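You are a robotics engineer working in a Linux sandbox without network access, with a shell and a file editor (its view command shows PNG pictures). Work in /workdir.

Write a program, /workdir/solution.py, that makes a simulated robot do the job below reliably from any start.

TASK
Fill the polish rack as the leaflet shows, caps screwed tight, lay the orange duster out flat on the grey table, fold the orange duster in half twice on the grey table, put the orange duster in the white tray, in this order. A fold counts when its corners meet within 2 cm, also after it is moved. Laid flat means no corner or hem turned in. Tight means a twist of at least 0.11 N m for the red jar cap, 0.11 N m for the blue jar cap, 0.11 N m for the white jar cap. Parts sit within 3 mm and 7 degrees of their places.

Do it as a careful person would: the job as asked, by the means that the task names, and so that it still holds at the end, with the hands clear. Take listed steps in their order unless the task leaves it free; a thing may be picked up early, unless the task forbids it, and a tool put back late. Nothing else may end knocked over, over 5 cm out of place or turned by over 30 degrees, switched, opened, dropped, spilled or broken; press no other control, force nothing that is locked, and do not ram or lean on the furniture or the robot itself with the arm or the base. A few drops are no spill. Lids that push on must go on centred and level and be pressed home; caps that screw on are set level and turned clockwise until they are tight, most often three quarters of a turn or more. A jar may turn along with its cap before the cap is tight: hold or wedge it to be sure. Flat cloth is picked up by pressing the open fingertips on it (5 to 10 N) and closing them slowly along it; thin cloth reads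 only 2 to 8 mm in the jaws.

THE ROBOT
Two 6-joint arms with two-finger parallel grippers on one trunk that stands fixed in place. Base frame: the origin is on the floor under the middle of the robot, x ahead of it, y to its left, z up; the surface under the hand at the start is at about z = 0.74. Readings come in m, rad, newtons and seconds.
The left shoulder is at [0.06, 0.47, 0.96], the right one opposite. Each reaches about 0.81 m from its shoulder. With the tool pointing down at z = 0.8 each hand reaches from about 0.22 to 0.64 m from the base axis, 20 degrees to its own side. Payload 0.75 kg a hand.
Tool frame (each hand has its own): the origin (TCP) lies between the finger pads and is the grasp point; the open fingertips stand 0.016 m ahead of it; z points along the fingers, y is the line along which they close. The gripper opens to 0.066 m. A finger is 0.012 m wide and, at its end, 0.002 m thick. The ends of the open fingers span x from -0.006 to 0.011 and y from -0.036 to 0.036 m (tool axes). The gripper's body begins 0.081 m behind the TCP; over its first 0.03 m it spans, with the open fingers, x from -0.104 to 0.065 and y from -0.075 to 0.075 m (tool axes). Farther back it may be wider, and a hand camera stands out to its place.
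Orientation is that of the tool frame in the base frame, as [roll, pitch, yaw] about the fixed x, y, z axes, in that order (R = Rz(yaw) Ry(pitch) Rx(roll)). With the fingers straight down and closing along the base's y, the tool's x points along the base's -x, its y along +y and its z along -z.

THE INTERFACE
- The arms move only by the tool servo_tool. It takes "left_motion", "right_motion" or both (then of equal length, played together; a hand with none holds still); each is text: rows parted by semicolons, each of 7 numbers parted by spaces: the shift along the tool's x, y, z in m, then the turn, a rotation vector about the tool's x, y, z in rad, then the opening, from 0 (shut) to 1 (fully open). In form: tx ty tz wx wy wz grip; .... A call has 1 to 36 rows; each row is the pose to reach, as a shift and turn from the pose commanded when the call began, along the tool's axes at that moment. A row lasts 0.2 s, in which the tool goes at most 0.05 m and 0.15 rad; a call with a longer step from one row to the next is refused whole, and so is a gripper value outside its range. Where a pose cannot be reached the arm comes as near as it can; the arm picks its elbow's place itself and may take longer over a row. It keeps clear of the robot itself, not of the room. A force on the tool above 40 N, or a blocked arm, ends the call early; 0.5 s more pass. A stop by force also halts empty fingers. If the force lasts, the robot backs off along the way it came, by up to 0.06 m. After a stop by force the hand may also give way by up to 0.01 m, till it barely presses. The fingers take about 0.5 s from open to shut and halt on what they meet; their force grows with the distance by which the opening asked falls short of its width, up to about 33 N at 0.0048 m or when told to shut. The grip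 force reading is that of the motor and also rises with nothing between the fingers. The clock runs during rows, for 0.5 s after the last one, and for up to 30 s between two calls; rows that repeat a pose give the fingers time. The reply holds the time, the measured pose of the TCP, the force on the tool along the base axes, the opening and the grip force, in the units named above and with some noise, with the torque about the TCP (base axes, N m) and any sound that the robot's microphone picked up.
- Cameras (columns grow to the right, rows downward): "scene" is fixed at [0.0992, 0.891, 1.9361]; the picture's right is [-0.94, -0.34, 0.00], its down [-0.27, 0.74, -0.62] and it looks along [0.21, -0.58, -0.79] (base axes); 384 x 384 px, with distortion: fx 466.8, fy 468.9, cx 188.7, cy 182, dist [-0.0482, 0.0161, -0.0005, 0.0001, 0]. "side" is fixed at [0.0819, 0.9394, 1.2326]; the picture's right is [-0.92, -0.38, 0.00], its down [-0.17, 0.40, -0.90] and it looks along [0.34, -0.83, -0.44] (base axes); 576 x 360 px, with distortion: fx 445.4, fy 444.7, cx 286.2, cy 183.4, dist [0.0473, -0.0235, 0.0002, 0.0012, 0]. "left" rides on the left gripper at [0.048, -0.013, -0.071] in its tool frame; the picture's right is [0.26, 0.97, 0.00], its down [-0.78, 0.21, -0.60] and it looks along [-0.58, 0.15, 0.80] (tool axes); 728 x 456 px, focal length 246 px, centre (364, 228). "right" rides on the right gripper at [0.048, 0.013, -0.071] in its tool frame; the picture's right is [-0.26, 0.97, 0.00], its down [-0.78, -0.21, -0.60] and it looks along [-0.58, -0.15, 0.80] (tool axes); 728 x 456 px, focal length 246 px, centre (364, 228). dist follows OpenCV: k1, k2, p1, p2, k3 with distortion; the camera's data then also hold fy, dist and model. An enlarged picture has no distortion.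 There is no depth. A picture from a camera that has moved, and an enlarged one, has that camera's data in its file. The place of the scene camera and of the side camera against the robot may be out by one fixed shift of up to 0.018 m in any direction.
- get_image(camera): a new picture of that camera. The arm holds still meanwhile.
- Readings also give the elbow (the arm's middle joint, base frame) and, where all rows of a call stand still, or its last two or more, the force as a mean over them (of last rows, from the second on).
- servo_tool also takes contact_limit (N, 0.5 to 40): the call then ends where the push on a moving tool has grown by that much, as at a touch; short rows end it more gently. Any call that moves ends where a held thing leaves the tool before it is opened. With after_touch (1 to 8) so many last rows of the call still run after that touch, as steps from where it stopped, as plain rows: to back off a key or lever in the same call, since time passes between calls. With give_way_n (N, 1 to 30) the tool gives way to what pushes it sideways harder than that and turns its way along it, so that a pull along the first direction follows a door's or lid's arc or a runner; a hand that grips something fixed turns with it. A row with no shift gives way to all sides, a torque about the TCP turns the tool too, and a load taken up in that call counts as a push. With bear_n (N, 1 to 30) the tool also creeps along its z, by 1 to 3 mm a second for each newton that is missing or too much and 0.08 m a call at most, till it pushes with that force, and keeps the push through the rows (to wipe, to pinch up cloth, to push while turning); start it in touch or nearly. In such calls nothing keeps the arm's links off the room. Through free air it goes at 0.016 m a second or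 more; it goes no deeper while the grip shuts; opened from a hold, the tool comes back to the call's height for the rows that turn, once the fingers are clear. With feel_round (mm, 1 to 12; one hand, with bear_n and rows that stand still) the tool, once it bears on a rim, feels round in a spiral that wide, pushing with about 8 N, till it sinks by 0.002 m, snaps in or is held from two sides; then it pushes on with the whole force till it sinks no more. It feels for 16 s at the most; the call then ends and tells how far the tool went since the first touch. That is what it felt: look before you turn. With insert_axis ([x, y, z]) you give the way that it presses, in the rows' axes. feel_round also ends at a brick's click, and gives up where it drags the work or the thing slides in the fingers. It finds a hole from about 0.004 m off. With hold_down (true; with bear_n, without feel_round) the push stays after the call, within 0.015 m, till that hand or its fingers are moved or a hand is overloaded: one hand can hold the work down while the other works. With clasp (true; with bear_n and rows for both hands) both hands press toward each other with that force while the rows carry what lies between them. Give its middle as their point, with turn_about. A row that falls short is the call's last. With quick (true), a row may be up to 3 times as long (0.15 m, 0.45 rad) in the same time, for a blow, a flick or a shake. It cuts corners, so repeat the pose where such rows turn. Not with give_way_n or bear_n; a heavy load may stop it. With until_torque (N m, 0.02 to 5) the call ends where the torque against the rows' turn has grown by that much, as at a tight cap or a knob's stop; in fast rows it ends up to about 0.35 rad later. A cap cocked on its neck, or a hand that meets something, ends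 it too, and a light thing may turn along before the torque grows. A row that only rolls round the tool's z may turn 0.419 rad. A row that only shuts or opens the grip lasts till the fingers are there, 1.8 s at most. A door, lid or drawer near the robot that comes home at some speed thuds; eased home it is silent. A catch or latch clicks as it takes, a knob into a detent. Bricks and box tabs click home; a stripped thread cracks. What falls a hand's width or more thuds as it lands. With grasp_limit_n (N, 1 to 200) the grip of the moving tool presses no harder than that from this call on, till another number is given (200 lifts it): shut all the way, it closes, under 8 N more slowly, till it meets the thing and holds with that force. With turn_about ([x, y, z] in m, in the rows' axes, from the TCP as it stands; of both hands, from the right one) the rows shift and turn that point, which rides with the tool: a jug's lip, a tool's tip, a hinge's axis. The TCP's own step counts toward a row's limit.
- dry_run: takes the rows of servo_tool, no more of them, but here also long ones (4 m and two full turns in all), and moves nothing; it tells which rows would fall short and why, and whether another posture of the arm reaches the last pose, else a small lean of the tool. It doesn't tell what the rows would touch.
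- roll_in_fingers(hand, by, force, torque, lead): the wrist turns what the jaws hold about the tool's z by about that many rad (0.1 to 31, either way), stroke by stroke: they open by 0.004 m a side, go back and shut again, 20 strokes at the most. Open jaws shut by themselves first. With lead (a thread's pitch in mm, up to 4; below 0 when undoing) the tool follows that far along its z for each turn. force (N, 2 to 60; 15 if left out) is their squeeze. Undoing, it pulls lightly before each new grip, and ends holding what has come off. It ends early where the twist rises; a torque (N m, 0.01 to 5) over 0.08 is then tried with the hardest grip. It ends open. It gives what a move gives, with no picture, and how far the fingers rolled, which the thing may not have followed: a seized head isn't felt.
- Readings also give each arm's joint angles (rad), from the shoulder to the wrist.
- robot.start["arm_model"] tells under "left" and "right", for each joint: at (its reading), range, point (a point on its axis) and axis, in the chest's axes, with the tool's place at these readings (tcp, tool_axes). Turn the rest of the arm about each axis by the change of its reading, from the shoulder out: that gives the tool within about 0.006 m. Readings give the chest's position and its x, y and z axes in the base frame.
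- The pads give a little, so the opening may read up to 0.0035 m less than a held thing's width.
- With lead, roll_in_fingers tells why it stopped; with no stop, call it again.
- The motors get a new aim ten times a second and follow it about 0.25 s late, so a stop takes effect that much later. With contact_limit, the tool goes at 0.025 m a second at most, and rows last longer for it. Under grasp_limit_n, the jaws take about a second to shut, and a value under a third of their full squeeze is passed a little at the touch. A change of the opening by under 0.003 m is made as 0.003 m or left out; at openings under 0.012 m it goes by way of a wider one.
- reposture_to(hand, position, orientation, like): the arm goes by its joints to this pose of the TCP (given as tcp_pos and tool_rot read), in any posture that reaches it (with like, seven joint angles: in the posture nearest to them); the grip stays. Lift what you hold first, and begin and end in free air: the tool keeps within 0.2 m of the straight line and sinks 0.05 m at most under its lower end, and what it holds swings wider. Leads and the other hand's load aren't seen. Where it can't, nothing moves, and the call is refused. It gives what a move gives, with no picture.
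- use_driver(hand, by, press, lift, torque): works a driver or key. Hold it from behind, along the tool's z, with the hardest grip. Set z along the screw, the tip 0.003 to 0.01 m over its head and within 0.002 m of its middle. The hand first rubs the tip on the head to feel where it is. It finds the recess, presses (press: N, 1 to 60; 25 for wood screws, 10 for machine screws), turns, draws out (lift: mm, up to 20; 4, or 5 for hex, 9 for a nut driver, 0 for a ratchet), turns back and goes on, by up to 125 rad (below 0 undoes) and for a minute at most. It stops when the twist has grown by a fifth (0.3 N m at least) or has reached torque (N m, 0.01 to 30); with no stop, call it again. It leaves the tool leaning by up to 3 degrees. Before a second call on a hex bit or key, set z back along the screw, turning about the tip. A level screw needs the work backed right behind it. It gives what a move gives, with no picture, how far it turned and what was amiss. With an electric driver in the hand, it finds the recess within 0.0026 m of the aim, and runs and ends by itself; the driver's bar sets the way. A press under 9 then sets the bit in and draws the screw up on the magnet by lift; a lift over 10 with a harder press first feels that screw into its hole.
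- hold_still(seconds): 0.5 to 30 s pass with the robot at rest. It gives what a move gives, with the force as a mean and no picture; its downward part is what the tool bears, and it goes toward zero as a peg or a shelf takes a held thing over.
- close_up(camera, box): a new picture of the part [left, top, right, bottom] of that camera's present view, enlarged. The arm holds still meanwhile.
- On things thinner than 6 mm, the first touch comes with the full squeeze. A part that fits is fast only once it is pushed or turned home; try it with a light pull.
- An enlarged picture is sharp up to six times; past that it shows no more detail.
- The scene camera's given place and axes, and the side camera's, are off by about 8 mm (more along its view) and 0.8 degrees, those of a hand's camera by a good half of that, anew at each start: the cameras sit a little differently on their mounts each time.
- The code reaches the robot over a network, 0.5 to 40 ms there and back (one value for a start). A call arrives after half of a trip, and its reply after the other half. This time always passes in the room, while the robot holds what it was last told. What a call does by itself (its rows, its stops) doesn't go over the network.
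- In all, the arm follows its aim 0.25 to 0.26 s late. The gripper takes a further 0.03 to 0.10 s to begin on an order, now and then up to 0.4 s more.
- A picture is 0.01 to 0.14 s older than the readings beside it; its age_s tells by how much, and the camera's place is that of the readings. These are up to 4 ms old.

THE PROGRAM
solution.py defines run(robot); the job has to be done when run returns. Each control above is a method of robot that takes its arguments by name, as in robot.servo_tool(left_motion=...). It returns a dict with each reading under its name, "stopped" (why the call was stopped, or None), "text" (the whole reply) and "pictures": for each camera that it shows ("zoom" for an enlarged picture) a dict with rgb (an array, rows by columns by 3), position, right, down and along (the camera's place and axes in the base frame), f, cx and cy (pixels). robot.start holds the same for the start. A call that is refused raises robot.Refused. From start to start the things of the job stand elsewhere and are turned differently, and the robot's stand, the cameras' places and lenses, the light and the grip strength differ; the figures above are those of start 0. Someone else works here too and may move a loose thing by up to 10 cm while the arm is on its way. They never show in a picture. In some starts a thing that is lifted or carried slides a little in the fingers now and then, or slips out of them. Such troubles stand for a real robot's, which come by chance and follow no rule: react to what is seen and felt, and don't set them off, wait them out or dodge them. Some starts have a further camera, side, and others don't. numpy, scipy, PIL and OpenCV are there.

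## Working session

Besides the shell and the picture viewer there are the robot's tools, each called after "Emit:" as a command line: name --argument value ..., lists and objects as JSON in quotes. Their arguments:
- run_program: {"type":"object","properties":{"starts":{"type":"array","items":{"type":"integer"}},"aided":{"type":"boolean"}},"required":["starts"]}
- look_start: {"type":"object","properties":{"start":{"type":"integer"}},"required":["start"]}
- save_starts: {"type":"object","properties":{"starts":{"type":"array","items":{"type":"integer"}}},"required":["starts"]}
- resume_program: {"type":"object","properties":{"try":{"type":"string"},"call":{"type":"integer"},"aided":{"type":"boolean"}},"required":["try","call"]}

Start 0 reads:
clock: 0.0
left_tcp_pos: [0.3721, 0.1917, 1.0228]
left_tool_rot: [3.133, -0.007, 3.14]
left_ft_force: [0.7, 0.6, -0.4]
left_moment: [0.0, -0.01, 0.03]
left_opening: 0.066
left_grasp_force: 0.1
left_joint angles: [0.73, 0.209, 0.0, 1.422, -0.002, 1.52, 0.726]
left_elbow: [0.15, 0.3901, 1.241]
right_tcp_pos: [0.282, -0.0664, 1.0457]
right_tool_rot: [-3.129, -0.005, -3.14]
right_ft_force: [0.1, 1.1, 0.5]
right_moment: [0.01, 0.0, -0.01]
right_opening: 0.066
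right_grasp_force: 0.1
right_joint angles: [1.068, 0.372, 0.0, 1.107, 0.0, 1.676, 1.066]
right_elbow: [0.139, -0.3261, 1.218]
chest position: [0.0, 0.0001, 0.96]
chest axes: [[1.0, 0.0, 0.0], [0.0, 1.0, 0.0], [0.0, 0.0, 1.0]]
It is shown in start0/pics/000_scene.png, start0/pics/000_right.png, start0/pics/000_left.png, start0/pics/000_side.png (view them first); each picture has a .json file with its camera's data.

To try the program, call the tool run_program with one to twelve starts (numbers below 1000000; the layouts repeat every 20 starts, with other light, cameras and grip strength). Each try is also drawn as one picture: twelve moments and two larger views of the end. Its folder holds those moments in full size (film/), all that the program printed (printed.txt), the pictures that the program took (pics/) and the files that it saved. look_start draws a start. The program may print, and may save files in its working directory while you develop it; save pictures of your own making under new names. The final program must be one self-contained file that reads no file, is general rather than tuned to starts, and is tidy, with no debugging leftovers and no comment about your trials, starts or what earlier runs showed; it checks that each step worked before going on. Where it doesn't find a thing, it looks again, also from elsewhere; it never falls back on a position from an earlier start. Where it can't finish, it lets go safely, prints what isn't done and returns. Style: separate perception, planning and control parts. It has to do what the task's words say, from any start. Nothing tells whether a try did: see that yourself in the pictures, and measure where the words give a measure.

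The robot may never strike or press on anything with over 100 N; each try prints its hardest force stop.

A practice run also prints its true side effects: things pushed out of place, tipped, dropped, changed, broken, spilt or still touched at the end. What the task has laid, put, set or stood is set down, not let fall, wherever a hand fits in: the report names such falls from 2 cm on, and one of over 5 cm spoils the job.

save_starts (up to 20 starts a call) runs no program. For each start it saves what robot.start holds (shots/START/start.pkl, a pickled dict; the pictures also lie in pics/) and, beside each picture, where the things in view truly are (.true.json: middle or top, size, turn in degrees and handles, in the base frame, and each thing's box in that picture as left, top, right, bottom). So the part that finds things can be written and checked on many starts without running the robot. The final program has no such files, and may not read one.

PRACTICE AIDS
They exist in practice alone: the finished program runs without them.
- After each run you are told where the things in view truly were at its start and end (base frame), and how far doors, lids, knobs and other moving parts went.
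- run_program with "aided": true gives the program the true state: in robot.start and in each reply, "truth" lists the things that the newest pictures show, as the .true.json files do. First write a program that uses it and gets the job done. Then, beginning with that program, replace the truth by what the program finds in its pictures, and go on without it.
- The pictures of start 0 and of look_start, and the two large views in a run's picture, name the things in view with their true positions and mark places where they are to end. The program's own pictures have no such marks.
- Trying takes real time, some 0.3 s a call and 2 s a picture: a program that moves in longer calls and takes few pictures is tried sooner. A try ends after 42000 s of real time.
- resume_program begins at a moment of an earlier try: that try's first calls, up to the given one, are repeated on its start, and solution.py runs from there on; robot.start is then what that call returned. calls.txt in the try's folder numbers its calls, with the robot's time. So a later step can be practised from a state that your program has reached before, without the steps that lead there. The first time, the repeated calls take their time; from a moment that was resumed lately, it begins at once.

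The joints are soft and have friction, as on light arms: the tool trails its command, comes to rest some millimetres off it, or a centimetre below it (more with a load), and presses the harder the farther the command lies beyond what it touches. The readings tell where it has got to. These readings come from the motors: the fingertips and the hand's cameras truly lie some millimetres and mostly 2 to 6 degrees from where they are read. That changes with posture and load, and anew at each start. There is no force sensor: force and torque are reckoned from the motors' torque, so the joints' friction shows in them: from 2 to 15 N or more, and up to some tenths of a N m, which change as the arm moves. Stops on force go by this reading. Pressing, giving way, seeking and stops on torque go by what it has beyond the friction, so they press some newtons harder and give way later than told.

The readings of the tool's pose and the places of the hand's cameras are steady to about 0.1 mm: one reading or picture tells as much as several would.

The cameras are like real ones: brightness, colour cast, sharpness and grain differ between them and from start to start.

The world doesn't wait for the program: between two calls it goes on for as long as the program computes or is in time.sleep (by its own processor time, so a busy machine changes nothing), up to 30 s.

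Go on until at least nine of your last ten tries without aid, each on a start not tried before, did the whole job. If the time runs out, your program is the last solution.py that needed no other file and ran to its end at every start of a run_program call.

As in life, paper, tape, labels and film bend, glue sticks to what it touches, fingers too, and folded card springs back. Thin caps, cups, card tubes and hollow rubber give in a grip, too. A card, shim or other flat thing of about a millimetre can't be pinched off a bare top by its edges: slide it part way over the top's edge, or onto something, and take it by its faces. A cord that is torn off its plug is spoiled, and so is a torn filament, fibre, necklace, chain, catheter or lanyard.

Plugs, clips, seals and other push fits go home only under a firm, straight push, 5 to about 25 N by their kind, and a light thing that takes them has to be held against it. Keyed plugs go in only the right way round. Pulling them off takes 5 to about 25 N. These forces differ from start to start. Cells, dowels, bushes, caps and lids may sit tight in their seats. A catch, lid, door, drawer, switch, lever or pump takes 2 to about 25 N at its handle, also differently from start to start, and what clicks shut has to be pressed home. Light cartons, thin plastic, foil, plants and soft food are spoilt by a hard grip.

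```bash
cd /workdir; ls -laR . | head -60; nproc; free -g; python3 -V; pip list 2>/dev/null | head -50
```

```text
.:
total 16
drwxr-xr-x  4 agent agent 4096 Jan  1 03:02 .
drwxr-xr-x 22 root  root  4096 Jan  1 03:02 ..
drwxr-xr-x  2 agent agent 4096 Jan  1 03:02 pics
drwxr-xr-x  3 agent agent 4096 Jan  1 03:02 start0

./pics:
total 8
drwxr-xr-x 2 agent agent 4096 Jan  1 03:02 .
drwxr-xr-x 4 agent agent 4096 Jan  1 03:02 ..

./start0:
total 12
drwxr-xr-x 3 agent agent 4096 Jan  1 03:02 .
drwxr-xr-x 4 agent agent 4096 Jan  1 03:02 ..
drwxr-xr-x 2 agent agent 4096 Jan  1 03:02 pics

./start0/pics:
total 1512
drwxr-xr-x 2 agent agent   4096 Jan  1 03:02 .
drwxr-xr-x 3 agent agent   4096 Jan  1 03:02 ..
-rw-r--r-- 1 agent agent    198 Jan  1  1970 000_left.json
-rw-r--r-- 1 agent agent 454979 Jan  1  1970 000_left.png
-rw-r--r-- 1 agent agent    200 Jan  1  1970 000_right.json
-rw-r--r-- 1 agent agent 471836 Jan  1  1970 000_right.png
-rw-r--r-- 1 agent agent    277 Jan  1  1970 000_scene.json
-rw-r--r-- 1 agent agent 248804 Jan  1  1970 000_scene.png
-rw-r--r-- 1 agent agent    276 Jan  1  1970 000_side.json
-rw-r--r-- 1 agent agent 337618 Jan  1  1970 000_side.png
2
               total        used        free      shared  buff/cache   available
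Mem:               3           0           3           0           0           3
Swap:              0           0           0
Python 3.13.15
```

View /workdir/start0/pics/000_scene.png

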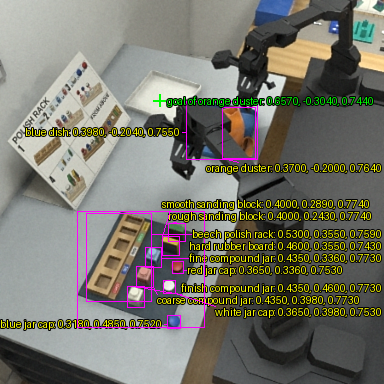

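View /workdir/start0/pics/000_right.png

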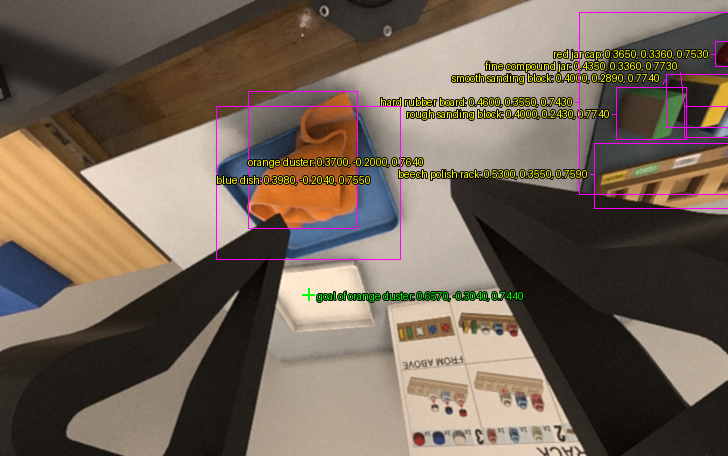

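View /workdir/start0/pics/000_left.png

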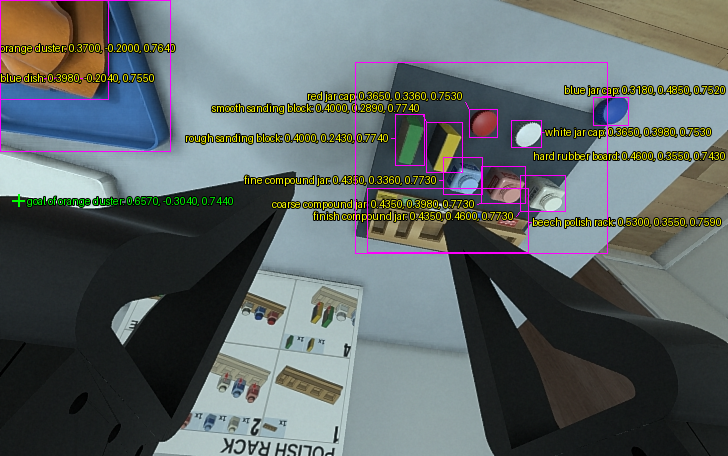

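View /workdir/start0/pics/000_side.png

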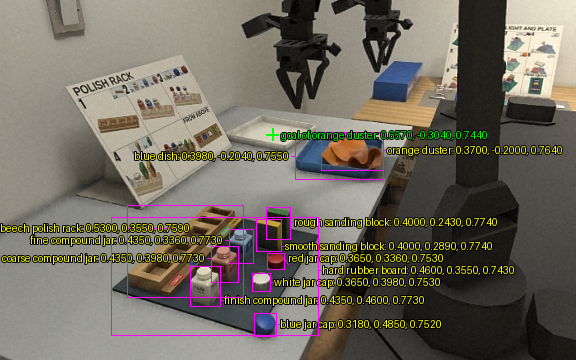

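Emit:
save_starts --starts '[0,1,2,3,4,5,6,7,8,9,10,11,12,13,14,15,16,17,18,19]'

```text
shots/0: start.pkl, pics/000_scene.true.json, pics/000_right.true.json, pics/000_left.true.json, pics/000_side.true.json
shots/1: start.pkl, pics/000_scene.true.json, pics/000_right.true.json, pics/000_left.true.json, pics/000_side.true.json
shots/2: start.pkl, pics/000_scene.true.json, pics/000_right.true.json, pics/000_left.true.json, pics/000_side.true.json
shots/3: start.pkl, pics/000_scene.true.json, pics/000_right.true.json, pics/000_left.true.json, pics/000_side.true.json
shots/4: start.pkl, pics/000_scene.true.json, pics/000_right.true.json, pics/000_left.true.json, pics/000_side.true.json
shots/5: start.pkl, pics/000_scene.true.json, pics/000_right.true.json, pics/000_left.true.json, pics/000_side.true.json
shots/6: start.pkl, pics/000_scene.true.json, pics/000_right.true.json, pics/000_left.true.json, pics/000_side.true.json
shots/7: start.pkl, pics/000_scene.true.json, pics/000_right.true.json, pics/000_left.true.json, pics/000_side.true.json
shots/8: start.pkl, pics/000_scene.true.json, pics/000_right.true.json, pics/000_left.true.json, pics/000_side.true.json
shots/9: start.pkl, pics/000_scene.true.json, pics/000_right.true.json, pics/000_left.true.json, pics/000_side.true.json
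shots/10: start.pkl, pics/000_scene.true.json, pics/000_right.true.json, pics/000_left.true.json, pics/000_side.true.json
shots/11: start.pkl, pics/000_scene.true.json, pics/000_right.true.json, pics/000_left.true.json, pics/000_side.true.json
shots/12: start.pkl, pics/000_scene.true.json, pics/000_right.true.json, pics/000_left.true.json, pics/000_side.true.json
shots/13: start.pkl, pics/000_scene.true.json, pics/000_right.true.json, pics/000_left.true.json, pics/000_side.true.json
shots/14: start.pkl, pics/000_scene.true.json, pics/000_right.true.json, pics/000_left.true.json, pics/000_side.true.json
shots/15: start.pkl, pics/000_scene.true.json, pics/000_right.true.json, pics/000_left.true.json, pics/000_side.true.json
shots/16: start.pkl, pics/000_scene.true.json, pics/000_right.true.json, pics/000_left.true.json, pics/000_side.true.json
shots/17: start.pkl, pics/000_scene.true.json, pics/000_right.true.json, pics/000_left.true.json, pics/000_side.true.json
shots/18: start.pkl, pics/000_scene.true.json, pics/000_right.true.json, pics/000_left.true.json, pics/000_side.true.json
shots/19: start.pkl, pics/000_scene.true.json, pics/000_right.true.json, pics/000_left.true.json, pics/000_side.true.json
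```

```bash
cd /workdir; cat start0/pics/*.json; python3 -c "
import numpy, scipy, cv2, PIL; print(numpy.__version__, scipy.__version__, cv2.__version__, PIL.__version__)
import importlib
for m in ['matplotlib','skimage','sklearn','torch','mujoco','numba']:
    try: importlib.import_module(m); print(m,'ok')
    except Exception as e: print(m,'no')
"; which gcc g++ cc; df -h /workdir
```

```text
{"position": [0.3237, 0.1788, 1.0943], "right": [-0.2553, 0.9668, 0.0089], "down": [0.7791, 0.2003, 0.5941], "along": [0.5727, 0.1586, -0.8043], "f": 246.2, "cx": 364.0, "cy": 228.0, "age_s": 0.036}{"position": [0.2342, -0.0533, 1.1162], "right": [0.2544, 0.967, -0.0124], "down": [0.7786, -0.1973, 0.5957], "along": [0.5736, -0.1612, -0.8031], "f": 246.2, "cx": 364.0, "cy": 228.0, "age_s": 0.037}{"position": [0.0992, 0.891, 1.9361], "right": [-0.9414, -0.3372, 0.0], "down": [-0.2659, 0.7422, -0.6152], "along": [0.2075, -0.5792, -0.7884], "f": 466.8, "cx": 188.7, "cy": 182.0, "fy": 468.9, "dist": [-0.0482, 0.0161, -0.0005, 0.0001, 0], "model": "radial", "age_s": 0.075}{"position": [0.0819, 0.9394, 1.2326], "right": [-0.9235, -0.3835, 0.0], "down": [-0.1676, 0.4035, -0.8995], "along": [0.345, -0.8307, -0.4369], "f": 445.4, "cx": 286.2, "cy": 183.4, "fy": 444.7, "dist": [0.0473, -0.0235, 0.0002, 0.0012, 0], "model": "radial", "age_s": 0.085}2.3.5 1.16.1 4.12.0 12.3.0
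matplotlib no
skimage no
sklearn no
torch no
mujoco ok
numba no
Filesystem      Size  Used Avail Use% Mounted on
/dev/vda        252G  1.4G   80G   2% /which: no gcc in (/usr/local/sbin:/usr/local/bin:/usr/sbin:/usr/bin:/sbin:/bin)
which: no g++ in (/usr/local/sbin:/usr/local/bin:/usr/sbin:/usr/bin:/sbin:/bin)
which: no cc in (/usr/local/sbin:/usr/local/bin:/usr/sbin:/usr/bin:/sbin:/bin)
```

```bash
cd /workdir; python3 -c "
import pickle, numpy as np
d=pickle.load(open('shots/0/start.pkl','rb'))
def show(d,ind=0):
    for k,v in d.items():
        if isinstance(v,dict): print(' '*ind+k+':'); show(v,ind+2)
        elif isinstance(v,np.ndarray): print(' '*ind+k, v.shape, v.dtype)
        else: print(' '*ind+k, repr(v)[:1500])
show(d)
"; cat shots/0/pics/000_scene.true.json; ls shots/*/pics | head -30
```

```text
stopped None
text 'clock: 0.0\nleft_tcp_pos: [0.3721, 0.1917, 1.0228]\nleft_tool_rot: [3.133, -0.007, 3.14]\nleft_ft_force: [0.7, 0.6, -0.4]\nleft_moment: [0.0, -0.01, 0.03]\nleft_opening: 0.066\nleft_grasp_force: 0.1\nleft_joint angles: [0.73, 0.209, 0.0, 1.422, -0.002, 1.52, 0.726]\nleft_elbow: [0.15, 0.3901, 1.241]\nright_tcp_pos: [0.282, -0.0664, 1.0457]\nright_tool_rot: [-3.129, -0.005, -3.14]\nright_ft_force: [0.1, 1.1, 0.5]\nright_moment: [0.01, 0.0, -0.01]\nright_opening: 0.066\nright_grasp_force: 0.1\nright_joint angles: [1.068, 0.372, 0.0, 1.107, 0.0, 1.676, 1.066]\nright_elbow: [0.139, -0.3261, 1.218]\nchest position: [0.0, 0.0001, 0.96]\nchest axes: [[1.0, 0.0, 0.0], [0.0, 1.0, 0.0], [0.0, 0.0, 1.0]]'
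clock 0.0
left_tcp_pos [0.3721, 0.1917, 1.0228]
left_tool_rot [3.133, -0.007, 3.14]
left_ft_force [0.7, 0.6, -0.4]
left_moment [0.0, -0.01, 0.03]
left_opening 0.066
left_grasp_force 0.1
left_joint angles [0.73, 0.209, 0.0, 1.422, -0.002, 1.52, 0.726]
left_elbow [0.15, 0.3901, 1.241]
right_tcp_pos [0.282, -0.0664, 1.0457]
right_tool_rot [-3.129, -0.005, -3.14]
right_ft_force [0.1, 1.1, 0.5]
right_moment [0.01, 0.0, -0.01]
right_opening 0.066
right_grasp_force 0.1
right_joint angles [1.068, 0.372, 0.0, 1.107, 0.0, 1.676, 1.066]
right_elbow [0.139, -0.3261, 1.218]
chest position [0.0, 0.0001, 0.96]
chest axes [[1.0, 0.0, 0.0], [0.0, 1.0, 0.0], [0.0, 0.0, 1.0]]
pictures:
  scene:
    position (3,) float64
    right (3,) float64
    down (3,) float64
    along (3,) float64
    f 466.8
    cx 188.7
    cy 182.0
    fy 468.9
    dist (5,) float64
    model 'radial'
    age_s 0.075
    rgb (384, 384, 3) uint8
  right:
    position (3,) float64
    right (3,) float64
    down (3,) float64
    along (3,) float64
    f 246.2
    cx 364.0
    cy 228.0
    age_s 0.037
    rgb (456, 728, 3) uint8
  left:
    position (3,) float64
    right (3,) float64
    down (3,) float64
    along (3,) float64
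    f 246.2
    cx 364.0
    cy 228.0
    age_s 0.036
    rgb (456, 728, 3) uint8
  side:
    position (3,) float64
    right (3,) float64
    down (3,) float64
    along (3,) float64
    f 445.4
    cx 286.2
    cy 183.4
    fy 444.7
    dist (5,) float64
    model 'radial'
    age_s 0.085
    rgb (360, 576, 3) uint8
arm_model:
  left:
    at [0.72885, 0.20996, 0.00017, 1.42209, -0.00087, 1.52036, 0.72658]
    range [[-3.05433, 3.05433], [-1.81514, 1.22173], [0.0, 0.0], [0.03491, 3.10669], [-3.05433, 3.05433], [-1.8326, 2.19911], [-3.05433, 3.05433]]
    point [[0.06, 0.47, -0.048], [0.06, 0.47, 0.0], [0.06, 0.47, 0.0], [0.1501, 0.3896, 0.281], [0.299, 0.2566, 0.2687], [0.3735, 0.1901, 0.2626], [0.3727, 0.191, 0.1578]]
    axis [[0.0, 0.0, -1.0], [0.666, 0.746, 0.0], [0.0, 0.0, 0.0], [0.666, 0.746, 0.0], [-0.7446, 0.6647, 0.0614], [0.666, 0.7459, 0.0009], [0.0076, -0.008, 0.9999]]
    slides [False, False, False, False, False, False, False]
    tcp [0.372, 0.1917, 0.0628]
    tool_axes [[-1.0, 0.0014, 0.0068], [0.0014, 1.0, 0.008], [-0.0068, 0.008, -0.9999]]
  right:
    at [1.06814, 0.3721, 0.0, 1.10706, -0.00017, 1.67552, 1.06622]
    range [[-3.05433, 3.05433], [-1.81514, 1.22173], [0.0, 0.0], [0.03491, 3.10669], [-3.05433, 3.05433], [-1.8326, 2.19911], [-3.05433, 3.05433]]
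    point [[0.06, -0.47, -0.0481], [0.06, -0.47, 0.0], [0.06, -0.47, 0.0], [0.1393, -0.3258, 0.2578], [0.2352, -0.1513, 0.2761], [0.2832, -0.064, 0.2853], [0.2825, -0.0652, 0.1806]]
    axis [[0.0, 0.0, 1.0], [-0.8763, 0.4818, 0.0], [0.0, 0.0, 0.0], [-0.8763, 0.4818, 0.0], [0.4797, 0.8726, 0.0915], [-0.8763, 0.4818, -0.0002], [-0.0061, -0.0115, -0.9999]]
    slides [False, False, False, False, False, False, False]
    tcp [0.282, -0.0663, 0.0856]
    tool_axes [[-1.0, -0.001, 0.0053], [-0.0011, 0.9999, -0.0115], [-0.0053, -0.0115, -0.9999]]
{"time_s": 0.0, "things": [{"name": "coarse compound jar", "centre": [0.435, 0.398, 0.773], "size": [0.034, 0.034, 0.053], "yaw": -90.0, "tilt": 0, "foot_top_z": [0.746, 0.799], "box": [136, 266, 153, 287]}, {"name": "fine compound jar", "centre": [0.435, 0.336, 0.773], "size": [0.034, 0.034, 0.053], "yaw": -90.0, "tilt": 0, "foot_top_z": [0.746, 0.799], "box": [145, 247, 161, 267]}, {"name": "finish compound jar", "centre": [0.435, 0.46, 0.773], "size": [0.034, 0.034, 0.053], "yaw": -90.0, "tilt": 0, "foot_top_z": [0.746, 0.799], "box": [127, 286, 144, 307]}, {"name": "rough sanding block", "centre": [0.4, 0.243, 0.774], "size": [0.018, 0.046, 0.056], "yaw": -90.0, "tilt": 0, "foot_top_z": [0.746, 0.802], "box": [168, 223, 185, 241]}, {"name": "smooth sanding block", "centre": [0.4, 0.289, 0.774], "size": [0.018, 0.046, 0.056], "yaw": -90.0, "tilt": 0, "foot_top_z": [0.746, 0.802], "box": [162, 236, 179, 255]}, {"name": "red jar cap", "centre": [0.365, 0.336, 0.753], "size": [0.031, 0.031, 0.015], "yaw": 90.0, "tilt": 0, "foot_top_z": [0.746, 0.761], "box": [172, 261, 183, 273]}, {"name": "blue jar cap", "centre": [0.318, 0.485, 0.752], "size": [0.031, 0.031, 0.015], "yaw": -142.0, "tilt": 17, "foot_top_z": [0.738, 0.765], "box": [167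, 315, 180, 328]}, {"name": "white jar cap", "centre": [0.365, 0.398, 0.753], "size": [0.031, 0.031, 0.015], "yaw": 90.0, "tilt": 0, "foot_top_z": [0.746, 0.761], "box": [163, 280, 175, 293]}, {"name": "orange duster", "centre": [0.37, -0.2, 0.764], "corners": [[0.269, -0.097, 0.782], [0.384, -0.305, 0.781], [0.447, -0.255, 0.75], [0.323, -0.104, 0.747]], "top_z": 0.805, "own_corners": [[0.382, -0.18, 0.747], [0.447, -0.255, 0.75], [0.416, -0.161, 0.789], [0.269, -0.097, 0.782]], "lies_open": 0.31, "box": [222, 107, 255, 158]}, {"name": "grey table", "top": [0.598, 0.045, 0.74], "size": [1.224, 0.676], "yaw": -90.0}, {"name": "linen tray", "top": [0.657, -0.304, 0.744], "size": [0.209, 0.209], "yaw": -96.0}, {"name": "hard rubber board", "centre": [0.46, 0.355, 0.743], "size": [0.29, 0.27, 0.006], "yaw": -90.0, "tilt": 0, "foot_top_z": [0.74, 0.746], "box": [77, 211, 204, 327]}, {"name": "blue dish", "centre": [0.398, -0.204, 0.755], "size": [0.24, 0.21, 0.03], "yaw": -86.0, "tilt": 0, "foot_top_z": [0.74, 0.77], "box": [186, 101, 257, 159]}, {"name": "beech polish rack", "centre": [0.53, 0.355, 0.759], "size": [0.256, 0.082, 0.026], "yaw": -90.0, "tilt": 0, "foot_top_z": [0.746, 0.772], "box": [86, 213, 151, 301]}]}shots/0/pics:
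000_left.json
000_left.png
000_left.true.json
000_right.json
000_right.png
000_right.true.json
000_scene.json
000_scene.png
000_scene.true.json
000_side.json
000_side.png
000_side.true.json

shots/1/pics:
000_left.json
000_left.png
000_left.true.json
000_right.json
000_right.png
000_right.true.json
000_scene.json
000_scene.png
000_scene.true.json
000_side.json
000_side.png
000_side.true.json

shots/10/pics:
000_left.json
```

```bash
cd /workdir; mkdir -p dev view; cat > dev/montage.py <<'EOF'
import sys, numpy as np
from PIL import Image, ImageDraw
def montage(paths, cols, scale, out, labels=None):
    ims=[Image.open(p).convert('RGB') if isinstance(p,str) else Image.fromarray(p) for p in paths]
    ims=[i.resize((int(i.width*scale),int(i.height*scale)),Image.LANCZOS) for i in ims]
    w=max(i.width for i in ims); h=max(i.height for i in ims)
    rows=(len(ims)+cols-1)//cols
    M=Image.new('RGB',(w*cols,h*rows))
    d=ImageDraw.Draw(M)
    for k,i in enumerate(ims):
        M.paste(i,((k%cols)*w,(k//cols)*h))
        lab=labels[k] if labels else (paths[k].split('/')[-1] if isinstance(paths[k],str) else str(k))
        d.text(((k%cols)*w+3,(k//cols)*h+3),str(lab),fill=(255,255,0))
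    M.save(out)
if __name__=='__main__':
    montage(sys.argv[4:],int(sys.argv[2]),float(sys.argv[3]),sys.argv[1])
EOF
python3 -c "
import sys; sys.path.insert(0,'dev')
from montage import montage
montage([f'shots/{i}/pics/000_scene.png' for i in range(20)],5,1,'view/m.png',list(range(20)))
import json,glob
for i in range(20):
    T={}
    for f in glob.glob(f'shots/{i}/pics/*.true.json'):
        for t in json.load(open(f))['things']: T[t['name']]=t
    print('---',i)
    for n,t in sorted(T.items()):
        print('  ',n,t.get('centre',t.get('top')),t.get('size',''),t.get('yaw',''),t.get('tilt',''),t.get('lies_open','')) if i<4 else None
"
```

```text
--- 0
   beech polish rack [0.53, 0.355, 0.759] [0.256, 0.082, 0.026] -90.0 0 
   blue dish [0.398, -0.204, 0.755] [0.24, 0.21, 0.03] -86.0 0 
   blue jar cap [0.318, 0.485, 0.752] [0.031, 0.031, 0.015] -142.0 17 
   coarse compound jar [0.435, 0.398, 0.773] [0.034, 0.034, 0.053] -90.0 0 
   fine compound jar [0.435, 0.336, 0.773] [0.034, 0.034, 0.053] -90.0 0 
   finish compound jar [0.435, 0.46, 0.773] [0.034, 0.034, 0.053] -90.0 0 
   grey table [0.598, 0.045, 0.74] [1.224, 0.676] -90.0  
   hard rubber board [0.46, 0.355, 0.743] [0.29, 0.27, 0.006] -90.0 0 
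   linen tray [0.657, -0.304, 0.744] [0.209, 0.209] -96.0  
   orange duster [0.37, -0.2, 0.764]    0.31
   red jar cap [0.365, 0.336, 0.753] [0.031, 0.031, 0.015] 90.0 0 
   rough sanding block [0.4, 0.243, 0.774] [0.018, 0.046, 0.056] -90.0 0 
   smooth sanding block [0.4, 0.289, 0.774] [0.018, 0.046, 0.056] -90.0 0 
   white jar cap [0.365, 0.398, 0.753] [0.031, 0.031, 0.015] 90.0 0 
--- 1
   beech polish rack [0.53, 0.355, 0.759] [0.256, 0.082, 0.026] -90.0 0 
   blue dish [0.398, -0.282, 0.755] [0.24, 0.21, 0.03] -95.0 0 
   blue jar cap [0.452, 0.461, 0.753] [0.031, 0.031, 0.015] -164.0 0 
   coarse compound jar [0.435, 0.398, 0.773] [0.034, 0.034, 0.053] -90.0 0 
   fine compound jar [0.435, 0.336, 0.773] [0.034, 0.034, 0.053] -90.0 0 
   finish compound jar [0.373, 0.519, 0.769] [0.034, 0.034, 0.053] 89.0 11 
   grey table [0.598, 0.045, 0.74] [1.224, 0.676] -90.0  
   hard rubber board [0.46, 0.355, 0.743] [0.29, 0.27, 0.006] -90.0 0 
   linen tray [0.649, -0.305, 0.744] [0.209, 0.209] -82.0  
   orange duster [0.371, -0.273, 0.764]    0.31
   red jar cap [0.365, 0.336, 0.753] [0.031, 0.031, 0.015] 90.0 0 
   rough sanding block [0.4, 0.243, 0.774] [0.018, 0.046, 0.056] -90.0 0 
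   smooth sanding block [0.4, 0.289, 0.774] [0.018, 0.046, 0.056] -90.0 0 
   white jar cap [0.365, 0.398, 0.753] [0.031, 0.031, 0.015] 90.0 0 
   white tray [0.649, -0.305, 0.752] [0.215, 0.215, 0.025] -82.0 0 
--- 2
   beech polish rack [0.58, 0.305, 0.759] [0.256, 0.082, 0.026] -90.0 0 
   blue dish [0.437, -0.371, 0.755] [0.24, 0.21, 0.03] -82.0 0 
   blue jar cap [0.362, 0.444, 0.751] [0.031, 0.031, 0.015] -52.0 13 
   coarse compound jar [0.485, 0.348, 0.773] [0.034, 0.034, 0.053] -90.0 0 
   fine compound jar [0.485, 0.286, 0.773] [0.034, 0.034, 0.053] -90.0 0 
   finish compound jar [0.445, 0.443, 0.773] [0.034, 0.034, 0.053] -45.0 0 
   grey table [0.648, -0.005, 0.74] [1.224, 0.676] -90.0  
   hard rubber board [0.51, 0.305, 0.743] [0.29, 0.27, 0.006] -90.0 0 
   linen tray [0.695, -0.39, 0.744] [0.209, 0.209] -89.0  
   orange duster [0.409, -0.369, 0.764]    0.31
   red jar cap [0.415, 0.286, 0.753] [0.031, 0.031, 0.015] 90.0 0 
   rough sanding block [0.45, 0.193, 0.774] [0.018, 0.046, 0.056] -90.0 0 
   smooth sanding block [0.45, 0.239, 0.774] [0.018, 0.046, 0.056] -90.0 0 
   white jar cap [0.415, 0.348, 0.753] [0.031, 0.031, 0.015] 90.0 0 
--- 3
   blue dish [0.448, -0.367, 0.755] [0.24, 0.21, 0.03] -91.0 0 
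   blue jar cap [0.396, 0.398, 0.753] [0.031, 0.031, 0.015] -22.0 0 
   coarse compound jar [0.485, 0.348, 0.773] [0.034, 0.034, 0.053] -90.0 0 
   fine compound jar [0.485, 0.286, 0.773] [0.034, 0.034, 0.053] -90.0 0 
   finish compound jar [0.487, 0.426, 0.773] [0.034, 0.034, 0.053] 33.0 0 
   grey table [0.648, -0.005, 0.74] [1.224, 0.676] -90.0  
   linen tray [0.684, -0.386, 0.744] [0.209, 0.209] -90.0  
   orange duster [0.421, -0.36, 0.764]    0.32
   red jar cap [0.415, 0.286, 0.753] [0.031, 0.031, 0.015] 90.0 0 
   rough sanding block [0.45, 0.193, 0.774] [0.018, 0.046, 0.056] -90.0 0 
   smooth sanding block [0.45, 0.239, 0.774] [0.018, 0.046, 0.056] -90.0 0 
   white jar cap [0.415, 0.348, 0.753] [0.031, 0.031, 0.015] 90.0 0 
--- 4
--- 5
--- 6
--- 7
--- 8
--- 9
--- 10
--- 11
--- 12
--- 13
--- 14
--- 15
--- 16
--- 17
--- 18
--- 19
```

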